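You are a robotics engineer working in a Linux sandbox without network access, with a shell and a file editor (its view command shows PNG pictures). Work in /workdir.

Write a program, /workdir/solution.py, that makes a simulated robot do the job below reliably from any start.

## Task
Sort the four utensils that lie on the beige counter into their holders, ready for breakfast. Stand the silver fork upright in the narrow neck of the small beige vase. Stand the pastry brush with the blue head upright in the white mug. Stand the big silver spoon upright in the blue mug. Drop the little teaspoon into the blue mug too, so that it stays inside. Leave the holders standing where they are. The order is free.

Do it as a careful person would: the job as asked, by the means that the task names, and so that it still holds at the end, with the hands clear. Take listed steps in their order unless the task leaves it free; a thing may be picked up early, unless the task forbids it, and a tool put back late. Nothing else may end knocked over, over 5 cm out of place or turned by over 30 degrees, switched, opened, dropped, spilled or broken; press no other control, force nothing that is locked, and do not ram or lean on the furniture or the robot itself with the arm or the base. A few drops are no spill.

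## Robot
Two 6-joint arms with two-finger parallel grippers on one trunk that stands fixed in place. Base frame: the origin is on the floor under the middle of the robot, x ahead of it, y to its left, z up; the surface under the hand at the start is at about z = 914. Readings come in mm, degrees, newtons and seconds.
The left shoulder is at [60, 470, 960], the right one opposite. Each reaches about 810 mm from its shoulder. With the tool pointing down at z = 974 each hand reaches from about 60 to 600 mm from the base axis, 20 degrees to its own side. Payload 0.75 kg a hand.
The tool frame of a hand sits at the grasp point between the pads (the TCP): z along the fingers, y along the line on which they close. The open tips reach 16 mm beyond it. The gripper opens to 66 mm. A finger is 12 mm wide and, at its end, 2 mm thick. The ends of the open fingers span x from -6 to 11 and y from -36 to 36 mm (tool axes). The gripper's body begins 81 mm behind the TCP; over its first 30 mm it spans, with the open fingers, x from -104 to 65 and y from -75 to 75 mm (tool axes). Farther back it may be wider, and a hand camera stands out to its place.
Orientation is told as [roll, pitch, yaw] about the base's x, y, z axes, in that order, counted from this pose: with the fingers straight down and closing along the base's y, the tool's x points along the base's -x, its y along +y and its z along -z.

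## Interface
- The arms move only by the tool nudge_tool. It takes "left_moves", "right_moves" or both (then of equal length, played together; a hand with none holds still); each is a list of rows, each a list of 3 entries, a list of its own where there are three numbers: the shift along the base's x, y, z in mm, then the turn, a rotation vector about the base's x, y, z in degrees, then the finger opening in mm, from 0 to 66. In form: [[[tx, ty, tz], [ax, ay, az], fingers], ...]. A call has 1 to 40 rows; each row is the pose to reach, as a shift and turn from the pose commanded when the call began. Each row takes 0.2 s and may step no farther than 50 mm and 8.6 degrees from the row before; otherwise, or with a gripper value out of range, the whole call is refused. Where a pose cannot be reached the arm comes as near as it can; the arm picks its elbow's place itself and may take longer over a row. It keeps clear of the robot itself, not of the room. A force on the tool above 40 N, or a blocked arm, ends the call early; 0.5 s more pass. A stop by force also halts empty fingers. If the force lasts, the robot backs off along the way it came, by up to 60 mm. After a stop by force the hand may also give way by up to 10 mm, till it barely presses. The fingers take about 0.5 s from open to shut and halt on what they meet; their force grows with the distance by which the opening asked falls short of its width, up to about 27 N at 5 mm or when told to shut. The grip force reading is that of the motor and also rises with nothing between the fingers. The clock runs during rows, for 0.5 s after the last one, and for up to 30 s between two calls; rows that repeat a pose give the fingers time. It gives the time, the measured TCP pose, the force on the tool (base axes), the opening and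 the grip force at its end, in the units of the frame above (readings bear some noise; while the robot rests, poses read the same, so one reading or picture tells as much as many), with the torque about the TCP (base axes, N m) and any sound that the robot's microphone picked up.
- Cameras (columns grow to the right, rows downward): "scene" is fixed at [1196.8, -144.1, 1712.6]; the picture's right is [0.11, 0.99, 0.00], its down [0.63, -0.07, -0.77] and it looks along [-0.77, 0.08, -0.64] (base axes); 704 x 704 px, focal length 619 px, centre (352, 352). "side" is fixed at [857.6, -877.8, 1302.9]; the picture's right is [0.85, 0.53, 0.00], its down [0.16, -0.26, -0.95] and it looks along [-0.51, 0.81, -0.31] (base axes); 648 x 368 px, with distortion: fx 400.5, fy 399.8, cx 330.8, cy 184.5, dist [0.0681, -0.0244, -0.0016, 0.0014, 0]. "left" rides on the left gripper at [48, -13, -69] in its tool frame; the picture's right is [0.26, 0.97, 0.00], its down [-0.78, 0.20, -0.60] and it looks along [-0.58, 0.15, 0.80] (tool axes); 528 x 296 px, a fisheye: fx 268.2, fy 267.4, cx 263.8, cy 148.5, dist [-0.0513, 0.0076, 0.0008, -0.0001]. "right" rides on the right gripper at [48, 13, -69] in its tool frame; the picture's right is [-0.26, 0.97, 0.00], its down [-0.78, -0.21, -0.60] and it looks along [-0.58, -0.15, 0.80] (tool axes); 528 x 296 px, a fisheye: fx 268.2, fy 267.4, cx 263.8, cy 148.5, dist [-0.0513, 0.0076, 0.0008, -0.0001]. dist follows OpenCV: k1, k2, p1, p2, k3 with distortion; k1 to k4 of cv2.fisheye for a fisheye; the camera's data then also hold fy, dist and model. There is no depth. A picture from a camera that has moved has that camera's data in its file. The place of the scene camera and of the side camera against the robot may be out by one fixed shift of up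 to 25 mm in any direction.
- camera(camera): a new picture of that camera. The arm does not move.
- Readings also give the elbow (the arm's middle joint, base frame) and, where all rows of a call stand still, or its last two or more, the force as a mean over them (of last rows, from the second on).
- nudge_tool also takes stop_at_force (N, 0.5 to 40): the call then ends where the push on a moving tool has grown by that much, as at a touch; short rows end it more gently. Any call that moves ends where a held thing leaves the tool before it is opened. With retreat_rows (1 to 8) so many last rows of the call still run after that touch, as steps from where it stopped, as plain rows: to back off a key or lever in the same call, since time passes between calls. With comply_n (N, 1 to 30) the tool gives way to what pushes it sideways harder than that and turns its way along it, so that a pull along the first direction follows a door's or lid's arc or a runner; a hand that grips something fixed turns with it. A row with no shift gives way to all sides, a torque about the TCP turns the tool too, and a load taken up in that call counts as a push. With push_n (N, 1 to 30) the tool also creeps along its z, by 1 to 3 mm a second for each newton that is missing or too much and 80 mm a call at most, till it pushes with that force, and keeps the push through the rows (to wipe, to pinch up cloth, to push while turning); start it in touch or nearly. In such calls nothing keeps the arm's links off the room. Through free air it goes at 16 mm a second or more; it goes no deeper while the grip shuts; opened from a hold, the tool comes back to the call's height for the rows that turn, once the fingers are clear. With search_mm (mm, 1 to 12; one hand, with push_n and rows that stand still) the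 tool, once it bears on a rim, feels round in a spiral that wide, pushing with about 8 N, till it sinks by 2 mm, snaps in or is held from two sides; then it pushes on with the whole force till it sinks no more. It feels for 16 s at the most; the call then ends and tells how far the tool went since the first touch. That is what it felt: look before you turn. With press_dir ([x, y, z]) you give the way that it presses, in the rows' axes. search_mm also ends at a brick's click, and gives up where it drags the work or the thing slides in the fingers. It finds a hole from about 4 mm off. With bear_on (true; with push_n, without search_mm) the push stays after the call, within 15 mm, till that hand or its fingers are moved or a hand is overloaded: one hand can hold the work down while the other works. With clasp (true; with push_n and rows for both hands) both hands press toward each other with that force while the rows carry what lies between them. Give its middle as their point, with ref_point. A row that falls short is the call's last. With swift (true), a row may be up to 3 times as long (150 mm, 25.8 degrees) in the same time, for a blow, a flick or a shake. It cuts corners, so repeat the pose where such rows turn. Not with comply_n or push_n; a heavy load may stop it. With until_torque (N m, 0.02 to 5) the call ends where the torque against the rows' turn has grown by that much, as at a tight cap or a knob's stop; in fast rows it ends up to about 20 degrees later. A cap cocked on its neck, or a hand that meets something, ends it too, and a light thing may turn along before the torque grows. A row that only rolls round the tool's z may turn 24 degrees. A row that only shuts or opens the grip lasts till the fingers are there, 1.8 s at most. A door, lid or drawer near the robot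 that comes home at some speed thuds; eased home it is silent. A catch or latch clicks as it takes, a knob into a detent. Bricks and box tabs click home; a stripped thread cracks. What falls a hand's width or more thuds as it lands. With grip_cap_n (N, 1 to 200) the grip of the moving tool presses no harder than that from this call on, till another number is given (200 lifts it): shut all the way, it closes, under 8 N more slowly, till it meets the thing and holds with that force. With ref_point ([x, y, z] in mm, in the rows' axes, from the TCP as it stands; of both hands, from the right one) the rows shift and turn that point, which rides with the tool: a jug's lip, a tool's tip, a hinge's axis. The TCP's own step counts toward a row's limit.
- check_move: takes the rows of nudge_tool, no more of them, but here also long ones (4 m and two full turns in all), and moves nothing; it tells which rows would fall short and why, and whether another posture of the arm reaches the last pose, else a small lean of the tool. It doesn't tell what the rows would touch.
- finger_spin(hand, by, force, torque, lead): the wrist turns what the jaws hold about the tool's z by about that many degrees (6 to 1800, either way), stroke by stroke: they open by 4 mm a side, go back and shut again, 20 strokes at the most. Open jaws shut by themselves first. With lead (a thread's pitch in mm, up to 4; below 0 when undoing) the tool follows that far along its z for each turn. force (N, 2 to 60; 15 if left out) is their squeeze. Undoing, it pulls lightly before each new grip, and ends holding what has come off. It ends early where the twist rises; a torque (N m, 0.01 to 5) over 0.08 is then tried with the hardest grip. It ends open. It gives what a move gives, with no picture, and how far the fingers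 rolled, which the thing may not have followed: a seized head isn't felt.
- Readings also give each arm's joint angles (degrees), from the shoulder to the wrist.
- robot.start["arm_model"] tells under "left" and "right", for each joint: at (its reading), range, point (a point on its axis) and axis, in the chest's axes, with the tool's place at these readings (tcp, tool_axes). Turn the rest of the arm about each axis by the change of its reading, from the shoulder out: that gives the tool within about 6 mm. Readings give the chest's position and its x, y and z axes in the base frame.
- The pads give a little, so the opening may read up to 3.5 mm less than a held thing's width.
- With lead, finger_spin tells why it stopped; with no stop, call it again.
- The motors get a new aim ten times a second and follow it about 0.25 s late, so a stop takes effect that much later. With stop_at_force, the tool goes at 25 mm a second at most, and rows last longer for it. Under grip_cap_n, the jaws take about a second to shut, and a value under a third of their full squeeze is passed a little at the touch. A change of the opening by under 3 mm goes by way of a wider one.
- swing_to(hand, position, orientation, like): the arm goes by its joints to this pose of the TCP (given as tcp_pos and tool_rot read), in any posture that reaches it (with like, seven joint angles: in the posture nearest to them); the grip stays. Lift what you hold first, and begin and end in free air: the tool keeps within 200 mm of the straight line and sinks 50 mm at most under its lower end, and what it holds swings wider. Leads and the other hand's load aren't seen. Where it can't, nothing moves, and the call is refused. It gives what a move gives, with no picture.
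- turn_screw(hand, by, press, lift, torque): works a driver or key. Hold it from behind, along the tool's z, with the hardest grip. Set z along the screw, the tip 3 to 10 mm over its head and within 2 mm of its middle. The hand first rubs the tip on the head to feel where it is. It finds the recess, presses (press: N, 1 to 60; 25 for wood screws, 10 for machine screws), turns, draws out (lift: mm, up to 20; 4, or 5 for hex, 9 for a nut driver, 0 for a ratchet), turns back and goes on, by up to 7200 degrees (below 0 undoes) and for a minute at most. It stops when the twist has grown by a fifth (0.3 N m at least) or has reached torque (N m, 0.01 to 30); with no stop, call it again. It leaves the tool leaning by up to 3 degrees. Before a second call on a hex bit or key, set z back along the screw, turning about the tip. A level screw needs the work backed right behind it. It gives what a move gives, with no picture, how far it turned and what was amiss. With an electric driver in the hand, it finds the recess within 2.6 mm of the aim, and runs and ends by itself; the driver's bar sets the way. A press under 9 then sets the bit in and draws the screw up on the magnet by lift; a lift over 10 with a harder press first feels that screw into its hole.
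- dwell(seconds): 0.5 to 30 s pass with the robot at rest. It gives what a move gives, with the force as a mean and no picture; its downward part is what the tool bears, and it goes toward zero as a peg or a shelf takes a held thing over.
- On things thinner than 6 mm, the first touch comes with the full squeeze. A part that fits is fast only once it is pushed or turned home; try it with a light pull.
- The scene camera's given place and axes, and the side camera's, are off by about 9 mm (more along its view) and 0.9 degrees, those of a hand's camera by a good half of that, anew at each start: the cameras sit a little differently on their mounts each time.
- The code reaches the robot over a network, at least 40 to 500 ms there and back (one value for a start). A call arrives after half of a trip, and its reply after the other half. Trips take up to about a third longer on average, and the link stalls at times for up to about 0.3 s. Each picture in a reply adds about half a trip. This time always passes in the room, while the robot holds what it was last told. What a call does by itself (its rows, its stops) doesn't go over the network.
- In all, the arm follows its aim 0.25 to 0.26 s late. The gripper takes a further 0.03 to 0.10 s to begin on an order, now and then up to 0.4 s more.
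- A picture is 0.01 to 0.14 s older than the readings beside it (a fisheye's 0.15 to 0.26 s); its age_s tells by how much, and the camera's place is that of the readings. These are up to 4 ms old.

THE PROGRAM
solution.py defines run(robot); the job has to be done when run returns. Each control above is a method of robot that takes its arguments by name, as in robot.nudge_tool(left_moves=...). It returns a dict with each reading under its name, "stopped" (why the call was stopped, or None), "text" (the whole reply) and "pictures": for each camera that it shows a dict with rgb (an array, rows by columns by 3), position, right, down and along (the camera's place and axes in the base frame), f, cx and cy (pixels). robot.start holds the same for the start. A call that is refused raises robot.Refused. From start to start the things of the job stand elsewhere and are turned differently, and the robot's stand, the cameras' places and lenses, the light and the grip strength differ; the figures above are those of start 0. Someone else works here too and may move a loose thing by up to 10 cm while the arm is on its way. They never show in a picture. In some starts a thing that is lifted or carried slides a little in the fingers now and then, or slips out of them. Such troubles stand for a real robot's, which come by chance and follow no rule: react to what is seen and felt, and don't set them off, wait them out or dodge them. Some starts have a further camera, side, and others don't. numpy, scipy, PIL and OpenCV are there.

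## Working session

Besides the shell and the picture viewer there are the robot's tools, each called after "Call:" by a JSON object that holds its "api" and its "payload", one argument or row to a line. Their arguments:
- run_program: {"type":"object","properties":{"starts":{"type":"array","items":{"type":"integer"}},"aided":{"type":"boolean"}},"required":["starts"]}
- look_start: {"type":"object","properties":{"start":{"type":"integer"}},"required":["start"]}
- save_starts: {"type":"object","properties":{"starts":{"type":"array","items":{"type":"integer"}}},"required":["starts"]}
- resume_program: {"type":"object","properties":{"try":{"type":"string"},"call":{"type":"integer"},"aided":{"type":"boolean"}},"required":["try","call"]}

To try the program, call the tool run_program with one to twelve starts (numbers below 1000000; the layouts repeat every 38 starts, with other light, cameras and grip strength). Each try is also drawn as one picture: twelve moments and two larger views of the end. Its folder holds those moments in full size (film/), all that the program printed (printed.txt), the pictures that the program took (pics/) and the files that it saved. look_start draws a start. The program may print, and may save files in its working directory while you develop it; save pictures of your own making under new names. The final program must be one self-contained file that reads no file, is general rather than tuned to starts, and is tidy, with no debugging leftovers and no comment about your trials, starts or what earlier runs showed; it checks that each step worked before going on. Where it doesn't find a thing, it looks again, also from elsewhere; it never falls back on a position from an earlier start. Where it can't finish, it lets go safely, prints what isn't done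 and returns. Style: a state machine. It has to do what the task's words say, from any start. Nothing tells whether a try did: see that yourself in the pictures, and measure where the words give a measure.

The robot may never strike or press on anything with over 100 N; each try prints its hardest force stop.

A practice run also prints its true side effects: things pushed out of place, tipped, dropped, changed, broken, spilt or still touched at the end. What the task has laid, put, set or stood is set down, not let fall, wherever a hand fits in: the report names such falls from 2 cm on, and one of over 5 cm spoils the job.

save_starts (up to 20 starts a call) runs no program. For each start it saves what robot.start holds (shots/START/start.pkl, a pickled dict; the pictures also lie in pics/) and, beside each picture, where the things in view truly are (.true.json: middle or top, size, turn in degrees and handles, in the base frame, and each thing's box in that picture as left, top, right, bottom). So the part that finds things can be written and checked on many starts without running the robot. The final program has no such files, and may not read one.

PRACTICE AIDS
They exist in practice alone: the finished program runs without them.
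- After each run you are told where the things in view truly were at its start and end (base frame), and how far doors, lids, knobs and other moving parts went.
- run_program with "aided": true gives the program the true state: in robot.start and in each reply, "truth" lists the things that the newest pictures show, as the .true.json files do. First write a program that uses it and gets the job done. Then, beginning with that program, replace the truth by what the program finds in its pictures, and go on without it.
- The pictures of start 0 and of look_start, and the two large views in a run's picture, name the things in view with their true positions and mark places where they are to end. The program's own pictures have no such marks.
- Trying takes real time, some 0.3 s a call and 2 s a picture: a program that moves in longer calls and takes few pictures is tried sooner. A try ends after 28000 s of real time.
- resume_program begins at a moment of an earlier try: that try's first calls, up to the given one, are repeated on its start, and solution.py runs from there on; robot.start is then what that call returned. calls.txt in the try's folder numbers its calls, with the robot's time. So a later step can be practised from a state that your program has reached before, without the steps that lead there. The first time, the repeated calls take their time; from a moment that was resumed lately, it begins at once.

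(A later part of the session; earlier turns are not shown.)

```bash
cd /workdir && ls && wc -l src/*.py dev/debug.py && cat build.sh && cat src/a_geom.py
```

```text
build.sh
dev
pics
runs
shots
solution.py
src
start0
tmp
  245 src/a_geom.py
  130 src/b_calib.py
  118 src/c_shapes.py
  311 src/d_sight.py
  276 src/e_plan.py
  123 src/f_body.py
  393 src/g_job.py
   86 dev/debug.py
 1682 total
#!/bin/bash
cd /workdir
cat src/[a-z]_*.py > solution.py
[ "$1" = final ] || cat dev/debug.py >> solution.py
python -c "import ast;ast.parse(open('solution.py').read())" && wc -l solution.py
import itertools
from dataclasses import dataclass, field, replace

import cv2
import numpy as np
from scipy.optimize import least_squares
from scipy.sparse.csgraph import dijkstra
from scipy.spatial.distance import cdist
from scipy.spatial.transform import Rotation

# Lengths are in mm and angles in degrees, in the robot's base frame.
COUNTER = 914.0
UP = np.array([0.0, 0.0, 1.0])
HANDS = ("left", "right")
OTHER = {"left": "right", "right": "left"}
SIDE = {"left": 1.0, "right": -1.0}


# ------------------------------------------------------------------ geometry

def sind(a):
    return np.sin(np.radians(a))


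def cosd(a):
    return np.cos(np.radians(a))


def norm(v):
    return np.linalg.norm(v, axis=-1)


def unit(v):
    v = np.asarray(v, float)
    return v / (norm(v)[..., None] + 1e-12)


def wrap(a):
    return (a + 180.0) % 360.0 - 180.0


def heading(a):
    """Level unit vector(s) at the angle a from the base's x."""
    a = np.asarray(a, float)
    return np.stack([cosd(a), sind(a), np.zeros_like(a)], -1)


def bearing(v):
    return np.degrees(np.arctan2(v[..., 1], v[..., 0]))


def about(axis, a):
    """Rotation matrix (or a stack of them) about the axis 0, 1 or 2."""
    a = np.asarray(a, float)
    i, j = (axis + 1) % 3, (axis + 2) % 3
    m = np.zeros(a.shape + (3, 3))
    m[..., axis, axis] = 1.0
    m[..., i, i] = m[..., j, j] = cosd(a)
    m[..., j, i] = sind(a)
    m[..., i, j] = -sind(a)
    return m


def choices(*options):
    """All combinations, one row for each kind of option."""
    return np.array(list(itertools.product(*options)), float).T


def turn(vector):
    return Rotation.from_rotvec(vector, degrees=True).as_matrix()


def turn_vector(matrix):
    return Rotation.from_matrix(matrix).as_rotvec(degrees=True)


def frame(z, x_hint):
    """Axes (as columns) with the given z, and x as near to the hint as can be."""
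    z = unit(z)
    y = unit(np.cross(z, x_hint))
    return np.stack([np.cross(y, z), y, np.broadcast_to(z, y.shape)], -1)


class Pose:
    """A place p and axes R, or stacks of them."""

    def __init__(self, p, R):
        self.p, self.R = np.asarray(p, float), np.asarray(R, float)

    def __matmul__(self, other):
        return Pose(self.p + (self.R @ other.p[..., None])[..., 0], self.R @ other.R)

    def __getitem__(self, index):
        return Pose(self.p[index], self.R[index])

    def inverse(self):
        back = np.swapaxes(self.R, -1, -2)
        return Pose(-(back @ self.p[..., None])[..., 0], back)

    def apply(self, points):
        return np.asarray(points, float) @ np.swapaxes(self.R, -1, -2) + self.p[..., None, :]

    def point(self, local):
        return self.p + self.R @ np.asarray(local, float)

    def shifted(self, shift):
        return Pose(self.p + shift, self.R)

    def adjusted(self, change):
        """Shifted by change[:3] and turned about its own place by change[3:]."""
        return Pose(self.p + change[:3], turn(change[3:]) @ self.R)


# ---------------------------------------------------------------- kinematics

TOOL_DOWN = np.diag([-1.0, 1.0, -1.0])
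TOOL_IN_LINK = np.array([[0.0, 0.0, 1.0], [0.0, 1.0, 0.0], [-1.0, 0.0, 0.0]])
UPPER_ARM = np.array([60.0, 0.0, 300.0])
FOREARM = 300.0
WRIST_TO_TCP = 200.0
SHOULDER = {hand: np.array([60.0, 470.0 * SIDE[hand], 960.0]) for hand in HANDS}


def arm_joints(hand, q):
    """Elbow, wrist and the forearm's axes for joint angles q (waist first)."""
    waist = about(2, q[..., 0])
    elbow = SHOULDER[hand] + waist @ about(1, q[..., 1]) @ UPPER_ARM
    forearm = waist @ about(1, q[..., 1] + q[..., 2] - 90.0)
    return elbow, elbow + FOREARM * forearm[..., 0], forearm


def forward(hand, q):
    _, wrist, forearm = arm_joints(hand, q)
    R = forearm @ about(0, q[..., 3]) @ about(1, q[..., 4]) @ about(0, q[..., 5]) @ TOOL_IN_LINK
    return Pose(wrist + WRIST_TO_TCP * R[..., 2], R)


def inverse(hand, pose):
    """Joint angles with the wrist bent the positive way; out of reach, the arm is straight."""
    w = pose.p - WRIST_TO_TCP * pose.R[..., 2] - SHOULDER[hand]
    upper, span = norm(UPPER_ARM), norm(w)
    crank = np.degrees(np.arctan2(UPPER_ARM[0], UPPER_ARM[2]))

    def corner(a, b, opposite):
        return np.degrees(np.arccos(np.clip((a * a + b * b - opposite ** 2) / (2 * a * b), -1, 1)))

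    waist = bearing(w)
    shoulder = np.degrees(np.arctan2(norm(w[..., :2]), w[..., 2])) - corner(upper, span, FOREARM) - crank
    elbow = 180.0 - corner(upper, FOREARM, span) + crank
    forearm = about(2, waist) @ about(1, shoulder + elbow - 90.0)
    W = np.swapaxes(forearm, -1, -2) @ pose.R @ TOOL_IN_LINK.T
    wrist = np.degrees([np.arctan2(W[..., 1, 0], -W[..., 2, 0]),
                        np.arccos(np.clip(W[..., 0, 0], -1, 1)),
                        np.arctan2(W[..., 0, 1], W[..., 0, 2])])
    return np.stack([waist, shoulder, elbow, *wrist], -1)


def read_pose(reply, hand):
    R = Rotation.from_euler("xyz", reply[f"{hand}_tool_rot"], degrees=True).as_matrix()
    return Pose(reply[f"{hand}_tcp_pos"], R @ TOOL_DOWN)


# ------------------------------------------------------------------- cameras

class View:
    """One picture with the lens and the pose of its camera."""

    def __init__(self, name, picture):
        self.name = name
        self.rgb = np.ascontiguousarray(picture["rgb"])
        axes = np.column_stack([picture["right"], picture["down"], picture["along"]])
        self.stated = Pose(picture["position"], Rotation.from_matrix(axes).as_matrix())
        self.pose = self.stated
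        self.focal = np.array([picture["f"], picture.get("fy", picture["f"])], float)
        self.centre = np.array([picture["cx"], picture["cy"]], float) - 0.5
        self.fisheye = picture["dist"] if picture.get("model") == "fisheye" else None
        self.joints = None
        self.robot = np.zeros((0, 4))
        self.cache = {}

    def stretch(self, angle):
        return np.polyval([*self.fisheye[::-1], 1.0], angle * angle)

    def project(self, points, pose=None):
        pose = pose or self.pose
        v = (np.asarray(points, float) - pose.p) @ pose.R
        if self.fisheye is None:
            flat = v[..., :2] / np.maximum(v[..., 2:], 1e-3)
        else:
            radius = np.hypot(v[..., 0], v[..., 1]) + 1e-9
            angle = np.arctan2(radius, v[..., 2])
            flat = v[..., :2] * (angle * self.stretch(np.minimum(angle, 1.5)) / radius)[..., None]
        return flat * self.focal + self.centre

    def rays(self, pixels):
        """Unit rays in the camera's own axes."""
        flat = (np.asarray(pixels, float) - self.centre) / self.focal
        if self.fisheye is None:
            return unit(np.concatenate([flat, np.ones_like(flat[..., :1])], -1))
        angle = radius = norm(flat)[..., None] + 1e-9
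        for _ in range(8):
            angle = radius / self.stretch(angle)
        return np.concatenate([flat * np.sin(angle) / radius, np.cos(angle)], -1)

    def pixel_size(self, points):
        return norm(points - self.pose.p) / self.focal[0]


def hit_level(pose, rays, height=COUNTER):
    d = rays @ pose.R.T
    return pose.p + d * ((height - pose.p[2]) / np.minimum(d[..., 2:], -1e-3))


def sample(image, pixels, how=cv2.INTER_LINEAR):
    """Image values at pixel places of any shape; zero outside the picture."""
    flat = np.clip(pixels.reshape(-1, 2), -1e4, 1e4).astype(np.float32)
    count = len(flat)
    flat = np.resize(flat, (-(-count // 512), 512, 2))
    values = cv2.remap(image, flat, None, how)
    return values.reshape((-1,) + image.shape[2:])[:count].reshape(pixels.shape[:-1] + image.shape[2:])


def blur(image, sigma):
    return cv2.GaussianBlur(image, (0, 0), sigma)


def grow(mask, radius):
    disc = cv2.getStructuringElement(cv2.MORPH_ELLIPSE, (2 * radius + 1,) * 2)
    return cv2.dilate(mask.astype(np.uint8), disc) > 0


class Chart:
    """A level grid over the counter, on which pictures are laid out as if seen from above."""

    def __init__(self, step, low=(220.0, -780.0), high=(940.0, 780.0)):
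        self.step, self.low = step, np.array(low, float)
        axes = [np.arange(a, b, step) for a, b in zip(low, high)]
        self.xy = np.stack(np.meshgrid(*axes, indexing="ij"), -1)
        self.shape = self.xy.shape[:2]

    def points(self, height=COUNTER):
        return np.concatenate([self.xy, np.full(self.shape + (1,), height)], -1)

    def at(self, image, xy):
        return sample(image, ((xy[..., :2] - self.low) / self.step)[..., ::-1])
```

```bash
cd /workdir && cat src/g_job.py
```

```text
# ------------------------------------------------------------------- the job

SURVEY = np.array([[46, 30, 38, -59, 96, -147], [25, 28, 37, 45, 66, 78], [38, 11, 62, 10, 47, 131],
                   [-1, 9, 56, 41, 87, 94], [9, -14, 107, 60, 59, 117]], float)
MIRROR = np.array([-1, 1, 1, -1, 1, -1])
CLEAR_HOLDER, CLEAR_LYING, CLEAR_HELD, CLEAR_STANDING = 0.32, 0.44, 0.25, 0.3
MOST_PICKS, MOST_SEARCHES, MOST_STEPS = 7, 5, 220


class Job:
    """A state machine: each state is a method that returns the next state."""

    def __init__(self, robot):
        self.body, self.table = Body(robot), Table()
        self.name = self.hand = self.held = self.option = None
        self.picks, self.searches = dict.fromkeys(UTENSILS, 0), 0
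        self.fallen = set()

    def run(self):
        state = self.survey
        for _ in range(MOST_STEPS):
            try:
                state = state()
            except Halted as reason:
                print(f"Interrupted in {state.__name__}: {reason}")
                state = self.recover
            if state is None:
                return

    # ---- moving

    def obstacles(self, hand):
        other = [self.body.balls(OTHER[hand])]
        if self.held is not None and hand != self.hand:
            other.append(placed(self.body.tool(self.hand) @ self.held, UTENSILS[self.name].balls))
        return self.table.obstacles(robot=other)

    def travel(self, hand, goal):
        on_tool, edge = hand_balls(max(self.body.width(hand), self.body.opening[hand])), 0.0
        if self.held is not None and hand == self.hand:
            on_tool, edge = np.concatenate([on_tool, placed(self.held, UTENSILS[self.name].balls)]), self.table.edge + 80
        for _ in range(3):
            way = plan_path(hand, self.body.joints(hand), goal, on_tool, self.obstacles(hand), edge)
            if way is not None:
                return self.body.glide({hand: way})
        raise Halted("no clear way")

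    def go_home(self, hand):
        if abs(self.body.joints(hand) - HOME).max() > 8:
            self.travel(hand, HOME)
        self.body.take_bearings(hand)

    def look_at(self, hand, targets, dislike):
        """Bring a free hand's camera to where it sees the targets; False if there is no such place."""
        self.body.opening[hand] = WIDE
        camera = self.body.calibration.camera_on_tool(hand)
        goal = plan_look(hand, camera, targets, self.obstacles(hand), dislike)
        if goal is not None:
            self.travel(hand, goal)
        return goal is not None

    # ---- seeing

    def around(self, place, reach, step):
        return Chart(step, (max(place[0] - reach, self.table.edge), place[1] - reach), place[:2] + reach)

    def whole_counter(self, step):
        return Chart(step, (self.table.edge, -750.0), (930.0, 750.0))

    def note_holder(self, name, place, views):
        """Record where a holder stands; True if that is news."""
        table, before = self.table, self.table.holders.get(name)
        table.holders[name] = place
        for utensil in table.standing:
            if UTENSILS[utensil].holder == name and before is not None:
                table.standing[utensil] = table.standing[utensil].shifted(place - before)
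        moved = before is None or norm(place - before) > 12
        if moved and HOLDERS[name] is MUG:
            table.handles[name] = find_handle(views, place, table.solids())
        return moved

    def track_holders(self, views):
        """Bring the holders' places up to date; gives the names of those seen and of those that moved."""
        seen, moved = set(), set()
        for name, place in list(self.table.holders.items()):
            solids = self.table.solids(name)
            found = fit_holder(name, views, place[:2], solids)
            if found.quality < CLEAR_HOLDER and found.seen > 0.4:
                found = find_holder(name, views, self.around(place, 170, 2.0), solids)
            if found.quality > CLEAR_HOLDER and found.seen > 0.4:
                seen.add(name)
                if self.note_holder(name, found.pose.p, views):
                    moved.add(name)
        return seen, moved

    def find_missing(self, views):
        table = self.table
        for name in HOLDERS:
            if name not in table.holders:
                found = find_holder(name, views, self.whole_counter(2.0), table.solids())
                if found.quality > CLEAR_HOLDER and all(norm(found.pose.p - other) > 45 for other in table.holders.values()):
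                    self.note_holder(name, found.pose.p, views)
        names = [name for name in UTENSILS if name not in table.lying and name not in table.standing]
        if names:
            found = find_lying(names, views, self.whole_counter(3.0), table.solids(), table.lying, self.sides(*names))
            table.lying.update({name: one.pose for name, one in found.items() if one.quality > CLEAR_LYING})

    def sides(self, *names):
        """Whether these utensils can lie face down."""
        return (False, True) if self.fallen & set(names) else (False,)

    def see_held(self, views):
        """Measure how the utensil sits in the fingers now."""
        found = fit_held(self.name, views, self.body.tool(self.hand), self.held, self.table.solids())
        if found.quality > CLEAR_HELD:
            self.held = found.pose
        return found.quality > CLEAR_HELD

    def see_standing(self, name, views):
        holder = UTENSILS[name].holder
        found = fit_standing(name, views, self.table.holders[holder], self.table.solids(holder))
        if found.quality > CLEAR_STANDING and found.seen > 0.4:
            self.table.standing[name] = found.pose
        return found.quality > CLEAR_STANDING and found.seen > 0.4

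    # ---- states

    def survey(self):
        """Look at the counter from several postures, which also calibrates arms and cameras."""
        body = self.body
        views = [body.view(camera, body.robot.start["pictures"][camera]) for camera in ("scene", *HANDS)]
        body.calibration.set_reference(views.pop(0))
        for right, left in zip(SURVEY, np.roll(SURVEY, 2, 0) * MIRROR):
            body.glide({"right": [right], "left": [left]})
            views += body.look(*HANDS)
        body.glide({hand: [HOME] for hand in HANDS})
        views += body.look("scene")
        body.learn(views)
        self.table.edge = counter_edge(views[-1])
        self.find_missing(views)
        return self.choose

    def choose(self):
        """Take the next utensil that can be picked, or look for what is missing."""
        table = self.table
        left = [name for name in UTENSILS if name not in table.standing and self.picks[name] < MOST_PICKS]
        ready = [name for name in left if name in table.lying and UTENSILS[name].holder in table.holders]
        if (ready != left or len(set(table.holders) - {"timer"}) < 3) and self.searches < MOST_SEARCHES:
            return self.search
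        for name in ready:
            pick = plan_pick(name, table.lying[name], table)
            if pick.cost < NEVER:
                self.name, self.hand, self.option = name, pick.hand, pick.option
                self.picks[name] += 1
                return self.approach
        return self.finish

    def search(self):
        """Look from new places for whatever isn't found, on the counter and in the holders."""
        self.searches += 1
        views = []
        for hand in HANDS:
            self.go_home(hand)
        views += self.body.look("scene")
        for hand, y in itertools.product(HANDS, (40.0, 330.0)):
            spot = on_counter(CHANCES.normal([520.0, y * SIDE[hand]], 50.0))
            if self.look_at(hand, spot[None], lambda outward, distance: abs(distance - 400) / 100 - 3 * outward[:, 2]):
                views += self.body.look(hand)
            if y > 100:
                self.go_home(hand)
        self.body.learn(views)
        self.track_holders(views)
        for name in self.fallen - set(self.table.lying) - set(self.table.standing):
            if UTENSILS[name].holder in self.table.holders:
                self.see_standing(name, views)
        self.find_missing(views)
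        return self.choose

    def pick_pose(self):
        return pick_poses(self.name, self.table.lying[self.name], self.option[:, None])[0]

    def approach(self):
        """Hover over the utensil and make sure that it and the holders are still where they were."""
        body, table, name, hand = self.body, self.table, self.name, self.hand
        self.go_home(OTHER[hand])
        body.opening[hand] = AJAR
        self.travel(hand, inverse(hand, above(hand, self.pick_pose(), 80.0)))
        views = body.look("scene", hand)
        body.learn(views)
        _, moved = self.track_holders(views)
        before = table.lying.pop(name)
        chart = self.around(place_of(name, before)[:2], 220, 3.0)
        found = find_lying([name], views, chart, table.solids(), table.lying, self.sides(name))[name]
        if found.quality < CLEAR_LYING:
            return self.choose
        table.lying[name] = found.pose
        cost = pick_costs(hand, name, found.pose, self.option[:, None], table.obstacles(name))[1][0]
        if moved or cost >= NEVER or norm(found.pose.p - before.p) > 15:
            return self.choose
        return self.grasp

    def grasp(self):
        """Look once more from just above, go down astride the utensil, shut and lift."""
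        body, table, name, hand = self.body, self.table, self.name, self.hand
        body.reach(hand, above(hand, self.pick_pose(), 45.0), 6.0, 1)
        body.reach(hand, above(hand, self.pick_pose(), 28.0), 4.0, 2)
        views = body.look("scene", hand)
        lying = table.lying[name]
        found = fit_lying(name, views, place_of(name, lying), table.solids(), lying.R[2, 2] < 0)
        if found.quality < CLEAR_LYING or self.track_holders(views[:1])[1]:
            body.reach(hand, above(hand, self.pick_pose(), 80.0), 10.0, 2)
            return self.approach
        table.lying[name] = found.pose
        pose = self.pick_pose()
        body.reach(hand, pose.shifted(14 * UP), 3.0, 3)
        body.reach(hand, pose.shifted(-2 * UP), 4.0, 2)
        body.grip(hand, 0.0)
        held = body.tool(hand).inverse() @ table.lying.pop(name)
        if not body.holds(hand):
            body.grip(hand, AJAR)
            body.reach(hand, above(hand, pose, 80.0), 10.0, 2)
            return self.choose
        self.held = held.shifted([0.0, -held.point(UTENSILS[name].spine(self.option[0]))[1], 0.0])
        body.reach(hand, above(hand, pose, 30.0), 10.0, 1)
        body.reach(hand, above(hand, pose, 80.0), 10.0, 2)
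        return self.route

    def route(self):
        """Decide how the utensil in the fingers gets to its holder."""
        name, hand, shape = self.name, self.hand, UTENSILS[self.name]
        if not self.body.holds(hand):
            return self.recover
        place = self.table.holders[shape.holder]
        options = stand_options(name, hand, place)
        cost = stand_costs(hand, name, place, self.held, options, self.table.obstacles(name))
        if cost.min() < NEVER:
            poses = stand_poses(name, place, self.held, options)
            self.option = options[:, np.argmin(cost + abs(inverse(hand, poses) - self.body.joints(hand)).sum(1) / 1500)]
            return self.carry
        if self.held.inverse().p[0] < shape.neck - 40:
            return self.hand_over
        return self.set_down

    def hand_over(self):
        """Pass the utensil in the air to the other hand, which takes it by the neck."""
        body, name, giver, taker = self.body, self.name, self.hand, OTHER[self.hand]
        plan = plan_handover(giver, name, self.held, self.table, body.joints(giver))
        if plan is None:
            return self.set_down
        giving, grip = plan
        self.travel(giver, inverse(giver, giving))
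        body.reach(giver, giving, 8.0, 1)
        body.opening[taker] = AJAR

        def taking():
            return body.tool(giver) @ self.held @ grip.inverse()

        self.travel(taker, inverse(taker, withdrawn(taking(), 70.0)))
        for distance in (70.0, 30.0):
            body.reach(taker, withdrawn(taking(), distance), 4.0, 2)
            if not self.see_held(body.look("scene", *HANDS)) or self.held.inverse().p[0] > UTENSILS[name].neck - 28:
                body.reach(taker, withdrawn(taking(), 70.0), 10.0, 1)
                return self.set_down
        body.reach(taker, taking(), 2.5, 3)
        body.grip(taker, 0.0)
        if not body.holds(taker):
            body.grip(taker, AJAR)
            body.reach(taker, withdrawn(taking(), 70.0), 10.0, 1)
            return self.route
        self.hand, self.held = taker, body.tool(taker).inverse() @ body.tool(giver) @ self.held
        self.held = self.held.shifted([0.0, -self.held.point(UTENSILS[name].spine(UTENSILS[name].neck))[1], 0.0])
        body.grip(giver, AJAR)
        body.reach(giver, withdrawn(body.tool(giver), 70.0), 10.0, 1)
        self.go_home(giver)
        return self.route

    def set_down(self):
        """Lay the utensil on a free spot, to pick it anew."""
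        body, name, hand = self.body, self.name, self.hand
        self.go_home(OTHER[hand])
        pose = plan_set_down(hand, name, self.held, self.table, 12)
        if pose is None:
            raise Halted("no free spot")
        self.travel(hand, inverse(hand, above(hand, pose, 80.0)))
        body.reach(hand, above(hand, pose, 25.0), 5.0, 2)
        body.reach(hand, pose, 4.0, 2)
        body.grip(hand, AJAR)
        self.table.lying[name], self.held = pose @ self.held, None
        self.fallen.add(name)
        body.reach(hand, above(hand, pose, 80.0), 10.0, 2)
        return self.choose

    def stand_pose(self, rise):
        place = self.table.holders[UTENSILS[self.name].holder]
        return stand_poses(self.name, place, self.held, self.option[:, None])[0].shifted(rise * UP)

    def carry(self):
        """Bring the utensil upright over its holder, and the other hand's camera to watch it."""
        body, name, hand = self.body, self.name, self.hand
        self.go_home(OTHER[hand])
        goals = [inverse(hand, self.stand_pose(hover_rise(name) + extra)) for extra in (45.0, 30.0, 15.0, 0.0)]
        self.travel(hand, next((goal for goal in goals if strain(goal) < NEVER), goals[-1]))
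        return self.watch

    def watch(self):
        body, hand, tool = self.body, self.hand, self.body.tool(self.hand)
        foot = tool.point(self.held.p)
        targets = np.array([foot - 50 * UP, foot, tool.p + 25 * UP])

        def dislike(outward, distance):
            return (((distance - 250) / 150) ** 2 + ((abs(outward @ tool.R[:, 1]) - 0.75) / 0.3) ** 2
                    + ((outward[:, 2] - 0.35) / 0.3) ** 2)

        self.look_at(OTHER[hand], targets, dislike)
        return self.aim

    def sight_line_up(self):
        """Look at utensil and holder; True if both are seen."""
        views = self.body.look("scene", *HANDS)
        seen, _ = self.track_holders([view for view in views if view.name != self.hand])
        return self.see_held(views) and UTENSILS[self.name].holder in seen

    def still_fits(self):
        place = self.table.holders[UTENSILS[self.name].holder]
        return stand_costs(self.hand, self.name, place, self.held, self.option[:, None], self.table.obstacles(self.name))[0] < NEVER

    def aim(self):
        """Line the utensil's foot up with the holder's mouth."""
        body, name, hand = self.body, self.name, self.hand
        if not body.holds(hand):
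            return self.recover
        if not self.sight_line_up():
            return self.watch
        hover = self.stand_pose(hover_rise(name))
        if not self.still_fits() or norm((hover.p - body.tool(hand).p)[:2]) > 45:
            return self.route
        body.reach(hand, hover, 2.5, 4)
        return self.lower

    def lower(self):
        """Go down into the holder, and check on the way that the foot is inside."""
        body, name, hand = self.body, self.name, self.hand
        top = hover_rise(name)
        for rise, check in ((top - 18, True), (top - 45, False), (25.0, True), (0.0, False)):
            body.reach(hand, self.stand_pose(rise), 3.0, 3)
            if check:
                self.sight_line_up()
                if norm((self.stand_pose(rise).p - body.tool(hand).p)[:2]) > 16 or not self.still_fits():
                    body.reach(hand, body.tool(hand).shifted((top - rise) * UP), 10.0, 2)
                    return self.aim
        return self.release

    def release(self):
        body, hand = self.body, self.hand
        pose = body.tool(hand)
        body.grip(hand, AJAR)
        self.held = None
        self.fallen.add(self.name)
        body.reach(hand, backed_off(pose, 50.0), 8.0, 2)
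        return self.verify

    def verify(self):
        """See that the utensil stands in its holder."""
        views = self.body.look("scene", *HANDS)
        self.track_holders(views)
        self.see_standing(self.name, views)
        return self.choose

    def recover(self):
        """After a stop or a slip: get clear, and go on with the utensil if it is still in the fingers."""
        body = self.body
        if self.held is not None and not body.holds(self.hand):
            self.held = None
            self.fallen.add(self.name)
        for hand in HANDS:
            if self.held is None or hand != self.hand:
                body.grip(hand, AJAR)
            if headroom(body.balls(hand)[:len(hand_balls(0))]) < 60:
                body.reach(hand, above(hand, body.tool(hand), 60.0), 15.0, 1)
        return self.choose if self.held is None else self.route

    def finish(self):
        for hand in HANDS:
            self.go_home(hand)
        for name in UTENSILS:
            if name not in self.table.standing:
                print(f"Not done: the {name} is not in the {UTENSILS[name].holder}.")


def run(robot):
    Job(robot).run()
```

```bash
cd /workdir && cat src/f_body.py dev/debug.py
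```

```text
# -------------------------------------------------------------------- motion

DROOP = np.array([0.0, 1.0, -0.8, 0.0, 0.5, 0.0])
MOST_BIAS = 5.0


class Halted(Exception):
    """A move could not be made, or ended early."""


class Body:
    """The robot's arms and cameras, with all poses corrected by the calibration."""

    def __init__(self, robot):
        self.robot, self.reading = robot, robot.start
        self.calibration = Calibration(robot.start)
        self.command = {hand: read_pose(robot.start, hand) for hand in HANDS}
        self.opening = dict.fromkeys(HANDS, WIDE)
        self.adrift = set()

    def read_joints(self, hand):
        return inverse(hand, read_pose(self.reading, hand))

    def joints(self, hand):
        return self.read_joints(hand) + self.calibration.offsets(hand)

    def tool(self, hand):
        return forward(hand, self.joints(hand))

    def width(self, hand):
        return self.reading[f"{hand}_grip_width"]

    def holds(self, hand):
        return self.opening[hand] == 0 and self.width(hand) > 0.8

    def balls(self, hand):
        return robot_balls(hand, self.joints(hand), hand_balls(self.width(hand)))

    def view(self, camera, picture):
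        view = View(camera, picture)
        view.robot = np.concatenate([self.balls(hand) for hand in HANDS if hand != camera])
        if camera in HANDS:
            view.joints = inverse(camera, view.stated @ self.calibration.mount[camera].inverse())
        view.pose = self.calibration.camera_pose(view)
        return view

    def look(self, *cameras):
        return [self.view(camera, self.robot.camera(camera=camera)["pictures"][camera]) for camera in cameras]

    def learn(self, views):
        """Improve the calibration by these views, and bring their poses up to date."""
        for view in views:
            if view.name in HANDS:
                self.calibration.learn(view)
        for view in views:
            view.pose = self.calibration.camera_pose(view)

    def play(self, aims):
        """Send each hand through its list of commanded joint angles, one row for each."""
        count = max(map(len, aims.values())) + 2
        poses = {hand: forward(hand, q[np.minimum(np.arange(count), len(q) - 1)]) for hand, q in aims.items()}
        done = 0
        while done < count:
            turns = {hand: turn_vector(poses[hand].R[done:done + 40] @ self.command[hand].R.T) for hand in aims}
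            length = min(int(np.argmax(np.r_[norm(turned) > 165, True])) for turned in turns.values())
            moves = {f"{hand}_moves": [[(p - self.command[hand].p).tolist(), turned.tolist(), self.opening[hand]]
                                       for p, turned in zip(poses[hand].p[done:], turns[hand][:length])] for hand in aims}
            try:
                self.reading = self.robot.nudge_tool(**moves)
            except self.robot.Refused as refusal:
                raise Halted(f"refused: {refusal}")
            done += length
            for hand in aims:
                self.command[hand] = poses[hand][done - 1]
            if self.reading["stopped"] or any(norm(read_pose(self.reading, hand).p - self.command[hand].p) > 70 for hand in aims):
                self.adrift.update(aims)
                self.command.update({hand: read_pose(self.reading, hand) for hand in aims})
                raise Halted(self.reading["stopped"] or "the arm fell short")

    def eased(self, hand, aims, step):
        """Rows of joint angles from the present command through the aims, slow at the ends of each leg."""
        rows = [inverse(hand, self.command[hand])]
        for aim in aims:
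            tools = forward(hand, np.linspace(rows[-1], aim, 21))
            turned = norm(turn_vector(tools.R[1:] @ np.swapaxes(tools.R[:-1], -1, -2)))
            need = max(20 * norm(np.diff(tools.p, axis=0)).max() / step, 20 * turned.max() / 7.5, abs(aim - rows[-1]).max() / 9)
            count = int(need) + (3 if need > 1 else 1)
            speed = np.minimum(np.minimum(np.arange(count), np.arange(count)[::-1]) / 3 + 1 / 3, 1.0)
            rows.extend(rows[-1] + (np.cumsum(speed) / speed.sum())[:, None] * (aim - rows[-1]))
        return np.array(rows[1:])

    def glide(self, ways):
        """Move through free air, each hand by way of its list of joint angles."""
        self.play({hand: self.eased(hand, np.asarray(way) - self.calibration.offsets(hand) - DROOP, 34.0)
                   for hand, way in ways.items()})

    def miss(self, hand, pose):
        """How far the tool is off the pose, with a turn counted at a hand's length."""
        tool = self.tool(hand)
        return norm(tool.p - pose.p) + norm(turn_vector(tool.R @ pose.R.T))

    def reach(self, hand, pose, tolerance=2.5, tries=4):
        """A short move that corrects by the readings what the soft joints leave undone."""
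        goal = inverse(hand, pose) - self.calibration.offsets(hand)
        if (np.maximum(LOWEST - goal, goal - HIGHEST) > 11).any() or norm(forward(hand, inverse(hand, pose)).p - pose.p) > 1:
            raise Halted("a pose is out of reach")
        for _ in range(tries):
            if self.miss(hand, pose) < tolerance:
                break
            bias = inverse(hand, self.command[hand]) - self.read_joints(hand)
            self.play({hand: self.eased(hand, [goal + np.clip(bias, -MOST_BIAS, MOST_BIAS)], 12.0)})

    def grip(self, hand, opening):
        self.opening[hand] = opening
        self.play({hand: np.tile(inverse(hand, self.command[hand]), (2, 1))})

    def take_bearings(self, hand):
        """At rest near home the arm hangs where it is told, so a command lost at a stop can be read anew."""
        if hand in self.adrift:
            self.command[hand] = forward(hand, self.read_joints(hand) - DROOP)
            self.adrift.remove(hand)


# ===== practice only =====
import pickle, time, traceback, os
np.set_printoptions(suppress=True, linewidth=200, precision=1)
LOG = []
def _things(T):
    o = {}; mugs = sorted([t for t in T if t['name'] == 'mug'], key=lambda t: t['centre'][1])
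    for t in T:
        if 'size' in t: o[{'small vase': 'vase', 'pastry brush': 'brush'}.get(t['name'], t['name'])] = t
    return o
class Proxy:
    def __init__(s, r):
        s.r = r; s.start = r.start; s.Refused = r.Refused; LOG.append(('start', {}, r.start)); s.n = 0; s.truth = r.start.get('truth')
    def __getattr__(s, name):
        def call(**k):
            r = getattr(s.r, name)(**k); s.n += 1
            q = {a: b for a, b in r.items() if a != 'pictures'}
            q['pictures'] = {c: {**p, 'rgb': cv2.imencode('.png', np.ascontiguousarray(p['rgb']))[1]} for c, p in r.get('pictures', {}).items()}
            LOG.append((name, k, q))
            if r.get('truth'): s.truth = r['truth']
            if r.get('stopped'): print('   [%d] STOPPED' % s.n, r['stopped'])
            return r
        return call
def _wrap(cls, name, after=None, before=None):
    f = getattr(cls, name) if not isinstance(cls, dict) else cls[name]
    def g(*a, **k):
        if before: before(*a, **k)
        r = f(*a, **k)
        if after: after(r, *a, **k)
        return r
    g.__name__ = name
    if isinstance(cls, dict): cls[name] = g
    else: setattr(cls, name, g)
T0 = time.time(); JOB = [None]
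def _n(): return JOB[0].body.robot.n
def _pp(P): return (P.p.copy(), P.R.copy())
def _enter(state):
    def before(job):
        JOB[0] = job
        print('[%d] t=%.0f real=%.0f cpu=%.0f %s %s %s %s' % (_n(), job.body.reading['time'], time.time() - T0, time.process_time(), state.upper(), job.name, job.hand, job.option))
        LOG.append(('state', dict(state=state, name=job.name, hand=job.hand, option=job.option, held=job.held and _pp(job.held), errors=job.body.calibration.errors.copy(),
                                  holders=dict(job.table.holders), handles=dict(job.table.handles), edge=job.table.edge, lying={n: _pp(p) for n, p in job.table.lying.items()},
                                  standing={n: _pp(p) for n, p in job.table.standing.items()}), {}))
    return before
for _s in ('survey choose search approach grasp route hand_over set_down carry watch aim lower release verify recover finish review').split():
    if hasattr(Job, _s): _wrap(Job, _s, before=_enter(_s))
def _truth(name, pose):
    T = JOB[0].body.robot.truth
    t = _things(T).get(name) if T else None
    if not t: return ''
    c = pose.apply(UTENSILS[name].edge[0]); c = pose.point((UTENSILS[name].edge[0].min(0) + UTENSILS[name].edge[0].max(0)) / 2)
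    d = unit(np.array(t['centre']) - t['handles'][0])
    return ' | vs truth dc %s z %s/%s tilt %s yaw %s (%.0f,%.0f)' % (c - t['centre'], np.array([f(pose.apply(UTENSILS[name].edge[0])[:, 2]) for f in (min, max)]), t['foot_top_z'], t['tilt'], t['yaw'], np.degrees(np.arcsin(pose.R[2, 0])), bearing(pose.R[:, 0]))
def _held(r, name, views, tool, held, solids):
    sh = UTENSILS[name]
    print('   [%d] held q=%.2f seen=%.1f foot moved %s tcp-in-utensil %s w=%.1f%s' % (_n(), r.quality, r.seen, r.pose.p - held.p, r.pose.inverse().p, JOB[0].body.width(JOB[0].hand), _truth(name, tool @ r.pose)))
    LOG.append(('held', dict(name=name, tool=_pp(tool), held=_pp(held), found=_pp(r.pose), quality=r.quality, n=len(views), hand=JOB[0].hand), {}))
_wrap(globals(), 'fit_held', _held)
def _stand(r, name, views, place, solids):
    line = unit(r.pose.R @ (UTENSILS[name].spine(UTENSILS[name].neck) - UTENSILS[name].spine(0.0)))
    print('   [%d] standing %s q=%.2f seen=%.1f lean %.0f az %.0f%s' % (_n(), name, r.quality, r.seen, np.degrees(np.arccos(line[2])), bearing(line), _truth(name, r.pose)))
    LOG.append(('standing', dict(name=name, found=_pp(r.pose), quality=r.quality, n=len(views), place=place), {}))
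_wrap(globals(), 'fit_standing', _stand)
_wrap(globals(), 'find_lying', lambda r, *a: [print('   [%d] found %s q=%.2f seen=%.1f at %s up %.0f%s' % (_n(), n, s.quality, s.seen, place_of(n, s.pose), s.pose.R[2, 2], _truth(n, s.pose))) for n, s in r.items()])
_wrap(globals(), 'find_holder', lambda r, n, *a: print('   [%d] found %s q=%.2f seen=%.1f at %s' % (_n(), n, r.quality, r.seen, r.pose.p[:2])))
_wrap(globals(), 'plan_pick', lambda r, n, l, t, d=True: d and print('   plan', n, r))
_wrap(Job, 'track_holders', lambda r, job, v: print('   [%d] holders' % _n(), {n[:5]: p[:2].round().tolist() for n, p in job.table.holders.items()}, 'unseen', set(job.table.holders) - r[0] or '', 'MOVED %s %s' % (r[1], job.table.handles) if r[1] else ''))
_wrap(Body, 'learn', lambda r, b, v: print('   calib ties', len(b.calibration.ties), b.calibration.errors if len(v) > 4 else ''))
def _reach(r, b, hand, pose, *a):
    t = b.tool(hand); print('   [%d] reach %s %s err %s %.1f F %s w %.1f' % (_n(), hand[0], pose.p, t.p - pose.p, norm(turn_vector(t.R @ pose.R.T)), b.reading[hand + '_contact_force'], b.width(hand)))
_wrap(Body, 'reach', _reach)
def _glide(r, b, ways):
    for h, w in ways.items(): print('   [%d] glide %s vias %d to %s err %s' % (_n(), h[0], len(w) - 1, np.round(w[-1]), b.tool(h).p - forward(h, np.array(w[-1])).p))
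_wrap(Body, 'glide', _glide)
_wrap(Body, 'play', lambda r, b, aims: LOG.append(('played', {h: (inverse(h, b.command[h]), b.read_joints(h)) for h in aims}, {})))
_wrap(Body, 'grip', lambda r, b, h, o: print('   [%d] grip %s %.0f -> %.1f' % (_n(), h[0], o, b.width(h))))
_run = run
def run(robot):
    try:
        _run(Proxy(robot))
    except Exception:
        traceback.print_exc(); print(traceback.format_exc())
    finally:
        print('END real=%.0f cpu=%.0f' % (time.time() - T0, time.process_time()))
        pickle.dump(LOG, open('log.pkl', 'wb'))
```

```bash
cd /workdir && cat src/b_calib.py src/c_shapes.py
```

```text
# --------------------------------------------------------------- calibration

SPECKLE_CHART = Chart(1.25)
PATCH = 20
SCENE_DOUBT = [20.0, 20.0, 20.0, 1.0, 1.0, 1.0]
JOINT_DOUBT = [1.5, 0.5, 0.5, 4.0, 3.0, 4.0]
MOUNT_DOUBT = [5.0, 5.0, 5.0, 0.5, 0.5, 0.5]


def speckle(view, pose):
    """The counter's fine grain as the view shows it from above, and where it shows it."""
    rgb = view.rgb.astype(np.float32)
    light = rgb.mean(2)
    plain = (light > 0.55 * np.percentile(light, 80)) & (rgb.min(2) < 250) & (rgb[..., 2] > 0.45 * rgb[..., 0])
    plain = ~grow(~np.pad(plain, 1), 2)[1:-1, 1:-1]
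    points = SPECKLE_CHART.points()
    pixels = view.project(points, pose)
    smear = norm(points - pose.p) ** 2 / abs(pose.p[2] - COUNTER) / view.focal[0]
    mask = (sample(plain.astype(np.uint8), pixels, cv2.INTER_NEAREST) * (smear < 3.5)).astype(np.float32)
    grey = sample(np.log(rgb + 8) @ np.float32([0.2, 0.35, 0.45]), pixels, cv2.INTER_CUBIC)

    def smooth(image, sigma):
        return blur(image * mask, sigma) / (blur(mask, sigma) + 1e-4)

    grain = smooth(grey, 0.9) - smooth(grey, 3.0)
    grain /= np.sqrt(smooth(grain * grain, 8.0)) + 1e-3
    return np.clip(grain, -2.5, 2.5) * mask, mask


def match_patches(seen, reference, reach):
    """Where patches of one grain map lie in another: two arrays of counter places."""
    (grain, mask), (known, known_mask) = seen, reference
    cover = cv2.blur(mask * known_mask, (2 * PATCH, 2 * PATCH))
    pairs = []
    for i, j in itertools.product(*(range(PATCH, n - PATCH, 24) for n in grain.shape)):
        if cover[i, j] < 0.6:
            continue
        top, left = max(0, i - PATCH - reach), max(0, j - PATCH - reach)
        fit = cv2.matchTemplate(known[top:i + PATCH + reach, left:j + PATCH + reach],
                                grain[i - PATCH:i + PATCH, j - PATCH:j + PATCH], cv2.TM_CCORR)
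        a, b = np.unravel_index(fit.argmax(), fit.shape)
        if 0 < a < fit.shape[0] - 1 and 0 < b < fit.shape[1] - 1 and fit[a, b] > 0.2 * 4 * PATCH ** 2:
            di, dj = ((lo - hi) / (2 * (lo - 2 * mid + hi) - 1e-6)
                      for lo, mid, hi in (fit[a - 1:a + 2, b], fit[a, b - 1:b + 2]))
            pairs.append([[i, j], [top + PATCH + a + di, left + PATCH + b + dj]])
    pairs = SPECKLE_CHART.low + SPECKLE_CHART.step * np.reshape(pairs, (-1, 2, 2))
    return pairs[:, 0], pairs[:, 1]


def on_counter(xy):
    return np.concatenate([xy, np.full(xy.shape[:-1] + (1,), COUNTER)], -1)


class Calibration:
    """Errors of the joints, of the hand cameras' mounts and of the scene camera's pose.

    They are fitted so that the counter's grain lies at the same places in all pictures.
    """

    def __init__(self, start):
        self.doubt = np.array(SCENE_DOUBT + 2 * (JOINT_DOUBT + MOUNT_DOUBT))
        self.errors = np.zeros(len(self.doubt))
        self.mount = {hand: read_pose(start, hand).inverse() @ View(hand, start["pictures"][hand]).stated
                      for hand in HANDS}
        self.scene = self.reference = self.reference_pose = None
        self.ties = []

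    def arm_errors(self, hand, errors=None):
        """The joints' offsets and the mount's error."""
        return (self.errors if errors is None else errors)[6:].reshape(2, 2, 6)[HANDS.index(hand)]

    def offsets(self, hand):
        return self.arm_errors(hand)[0]

    def camera_on_tool(self, hand, errors=None):
        return self.mount[hand].adjusted(self.arm_errors(hand, errors)[1])

    def camera_pose(self, view, errors=None):
        errors = self.errors if errors is None else errors
        if view.name not in HANDS:
            return view.stated.adjusted(errors[:6])
        q = view.joints + self.arm_errors(view.name, errors)[0]
        return forward(view.name, q) @ self.camera_on_tool(view.name, errors)

    def set_reference(self, scene):
        self.scene, self.reference_pose = scene, self.camera_pose(scene)
        self.reference = speckle(scene, self.reference_pose)

    def register(self, view, reaches):
        """Pairs of rays, of a hand's view and of the scene camera, that meet on the counter."""
        guess = pose = self.camera_pose(view)
        for reach in reaches:
            here, there = match_patches(speckle(view, pose), self.reference, reach)
            if len(here) < 6:
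                return None
            _, agree = cv2.estimateAffine2D(here.astype(np.float32), there.astype(np.float32),
                                            ransacReprojThreshold=3.0, maxIters=5000)
            agree = agree.ravel() > 0
            rays, there = unit(on_counter(here[agree]) - pose.p) @ pose.R, on_counter(there[agree])

            def misfit(change):
                miss = hit_level(guess.adjusted(change), rays) - there
                return np.r_[miss[:, :2].ravel(), change / [30, 30, 30, 5, 5, 5]]

            begin = np.r_[pose.p - guess.p, turn_vector(pose.R @ guess.R.T)]
            pose = guess.adjusted(least_squares(misfit, begin, loss="soft_l1").x)
        good = norm(hit_level(pose, rays) - there) < 1.5
        if good.sum() < 12:
            return None
        return rays[good], unit(there[good] - self.reference_pose.p) @ self.reference_pose.R

    def learn(self, view):
        """Take a hand camera's picture into the fit; False if it shows too little counter."""
        pairs = self.register(view, (48, 10, 4))
        if pairs is None:
            return False
        keep = np.linspace(0, len(pairs[0]) - 1, min(len(pairs[0]), 30)).astype(int)
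        self.ties.append((view, pairs[0][keep], pairs[1][keep]))

        def misfit(errors):
            scene = self.camera_pose(self.scene, errors)
            miss = np.concatenate([(hit_level(self.camera_pose(seen, errors), rays) - hit_level(scene, scene_rays))[:, :2]
                                   for seen, rays, scene_rays in self.ties]).ravel() / 1.5
            return np.r_[miss / (1 + (miss / 2) ** 2) ** 0.25, errors / self.doubt]

        self.errors = least_squares(misfit, self.errors, method="lm", x_scale=self.doubt, max_nfev=300).x
        self.set_reference(self.scene)
        return True


# -------------------------------------------------------------------- shapes

def ring(radius, height=0.0, count=24):
    return radius * heading(np.linspace(0, 360, count + 1)) + height * UP


def pieces(line, step):
    """Cuts a line of points into even pieces: their two ends, as an array (2, n, 3)."""
    run = np.r_[0, np.cumsum(norm(np.diff(line, axis=0)))]
    cuts = np.linspace(0, run[-1], max(2, round(run[-1] / step) + 1))
    points = np.stack([np.interp(cuts, run, line[:, k]) for k in range(3)], -1)
    return np.stack([points[:-1], points[1:]])


class Holder:
    """A round thing that stands on the counter.

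    Its rim has the radii `lips`, its profile lists (height, radius), and posts (radius, height) enclose it.
    """

    def __init__(self, height, lips, profile, posts):
        self.height, self.lips, self.posts = height, lips, posts
        self.profile = np.array(profile, float)
        self.radius = self.profile[:, 1].max()
        self.rim = np.concatenate([pieces(ring(radius, self.height, 48), 7.0) for radius in lips], 1)
        self.body = np.concatenate([ring(radius, height) for height, radius in profile])

    def outline(self, view, place):
        """Pieces of the rim and of the body's silhouette, about the foot's middle."""
        hull = cv2.convexHull(view.project(place + self.body).astype(np.float32), returnPoints=False).ravel()
        sides = pieces(self.body[np.r_[hull, hull[0]]], 7.0)
        return np.concatenate([self.rim, sides[:, sides[..., 2].max(0) < self.profile[-1, 0] - 1]], 1)


class Utensil:
    """A flat thing with its foot (the handle's end) at the origin, its head toward x and its face toward z.

    Its sections list (distance from the foot, half width, height of the middle when it lies face up).
    """

    def __init__(self, sections, thickness, neck, holder):
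        self.sections, self.thickness = np.array(sections, float), thickness
        self.neck, self.holder = neck, holder
        self.length = self.sections[-1, 0]
        s, width, height = self.sections.T
        edge = np.c_[s, width, height]
        self.edge = pieces(np.concatenate([edge, edge[::-1] * [1, -1, 1], edge[:1]]), 6.0)
        stations = np.linspace(5, self.length - 8, 14)
        self.balls = np.c_[self.spine(stations), np.clip(self.half_width(stations), 5, 16)]

    def spine(self, s):
        s = np.asarray(s, float)
        return np.stack([s, np.zeros_like(s), np.interp(s, self.sections[:, 0], self.sections[:, 2])], -1)

    def half_width(self, s):
        return np.interp(s, self.sections[:, 0], self.sections[:, 1])

    def outline(self, view, pose):
        """Pieces of the silhouette, in the utensil's own axes."""
        sight = (pose.point(self.spine(self.length / 2)) - view.pose.p) @ pose.R
        lift = -np.sign(self.edge[..., 1:2].sum(0) * sight[1] * sight[2]) * self.thickness / 2
        return self.edge + lift * UP


SPOON = np.array([(0, 2.5, 1.5), (5, 5.5, 1.5), (25, 5, 1.8), (60, 4.2, 7), (100, 2.4, 15.5), (121, 2.5, 18),
                  (128, 4.7, 15.5), (134, 12, 14.5), (143, 17, 13.5), (157, 19.3, 13.5), (172, 16.5, 14),
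                  (183, 11, 14.5), (189, 3.3, 14.5)])
FORK = np.array([(0, 3, 1.5), (5, 5.3, 1.5), (25, 5.3, 1.8), (60, 4, 6), (95, 2.4, 11.5), (112, 2.7, 12.5),
                 (123, 5.5, 11), (134, 10.5, 7.5), (147, 12.5, 3), (161, 12.5, 3), (178, 12, 10), (195, 11, 21)])
BRUSH = np.array([(0, 3, 4), (3, 7, 4), (9, 8.2, 4), (60, 7.3, 4.5), (90, 7.7, 4.5), (120, 9.5, 4.5), (147, 13, 5),
                  (147.1, 17, 5.5), (206, 17.5, 5.5)])
UTENSILS = {
    "fork": Utensil(FORK, 2.5, 108.0, "vase"),
    "brush": Utensil(BRUSH, 8.0, 118.0, "white mug"),
    "teaspoon": Utensil(SPOON * 0.74, 2.0, 82.0, "blue mug"),
    "spoon": Utensil(SPOON, 2.5, 113.0, "blue mug"),
}
FLOOR = 9.0
MUG = Holder(95.0, (34.5, 38.0), [(0, 34), (5, 37.5), (95, 38)], [(39, 95)])
HANDLE = np.array([(46, 0, 80, 9), (62, 0, 75, 9), (70, 0, 58, 9), (66, 0, 40, 9), (50, 0, 24, 9)], float)
HOLDERS = {
    "blue mug": MUG,
    "white mug": MUG,
    "vase": Holder(91.0, (17.0, 19.0), [(0, 20), (8, 26.5), (17, 30), (27, 31.3), (42, 28), (58, 22), (70, 16)],
                   [(31, 55), (20, 91)]),
    "timer": Holder(50.0, (30.0,), [(0, 27), (5, 30), (50, 30)], [(32, 63)]),
}

# The robot as balls (x, y, z, radius) in the tool's axes; a finger's y counts from its pad.
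FINGER = np.array([(0, 1, 12, 4)] + [(side * x, y, z, radius) for side in (-1, 1) for x, y, z, radius in
                                     [(4, 3, 2, 5), (8, 6, -12, 7), (12, 9, -30, 10), (17, 12, -55, 14)]], float)
PALM = np.array([(x, y, -93, 16) for x in (-9, 9) for y in range(-62, 63, 31)]
                + [(55, 0, -85, 21), (36, 0, -97, 14), (-100, 0, -118, 28), (-78, 0, -130, 28), (-45, 0, -125, 24),
                   (0, 0, -128, 38), (0, 0, -165, 42), (0, 0, -200, 42)], float)
LINK_STEPS = np.linspace(0.0, 0.85, 6)[:, None]


def hand_balls(opening):
    finger = FINGER + [0, opening / 2, 0, 0]
    return np.concatenate([finger, finger * [1, -1, 1, 1], PALM])


def placed(pose, balls):
    centres = pose.apply(balls[:, :3])
    return np.concatenate([centres, np.broadcast_to(balls[:, 3:], centres.shape[:-1] + (1,))], -1)


def arm_balls(hand, q):
    elbow, wrist, _ = arm_joints(hand, q)
    elbow, wrist = elbow[..., None, :], wrist[..., None, :]
    centres = np.concatenate([elbow + LINK_STEPS * (wrist - elbow), elbow + LINK_STEPS[1:] * (SHOULDER[hand] - elbow)], -2)
    return np.concatenate([centres, np.full(centres.shape[:-1] + (1,), 38.0)], -1)


def robot_balls(hand, q, balls_on_tool):
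    return np.concatenate([placed(forward(hand, q), balls_on_tool), arm_balls(hand, q)], -2)
```

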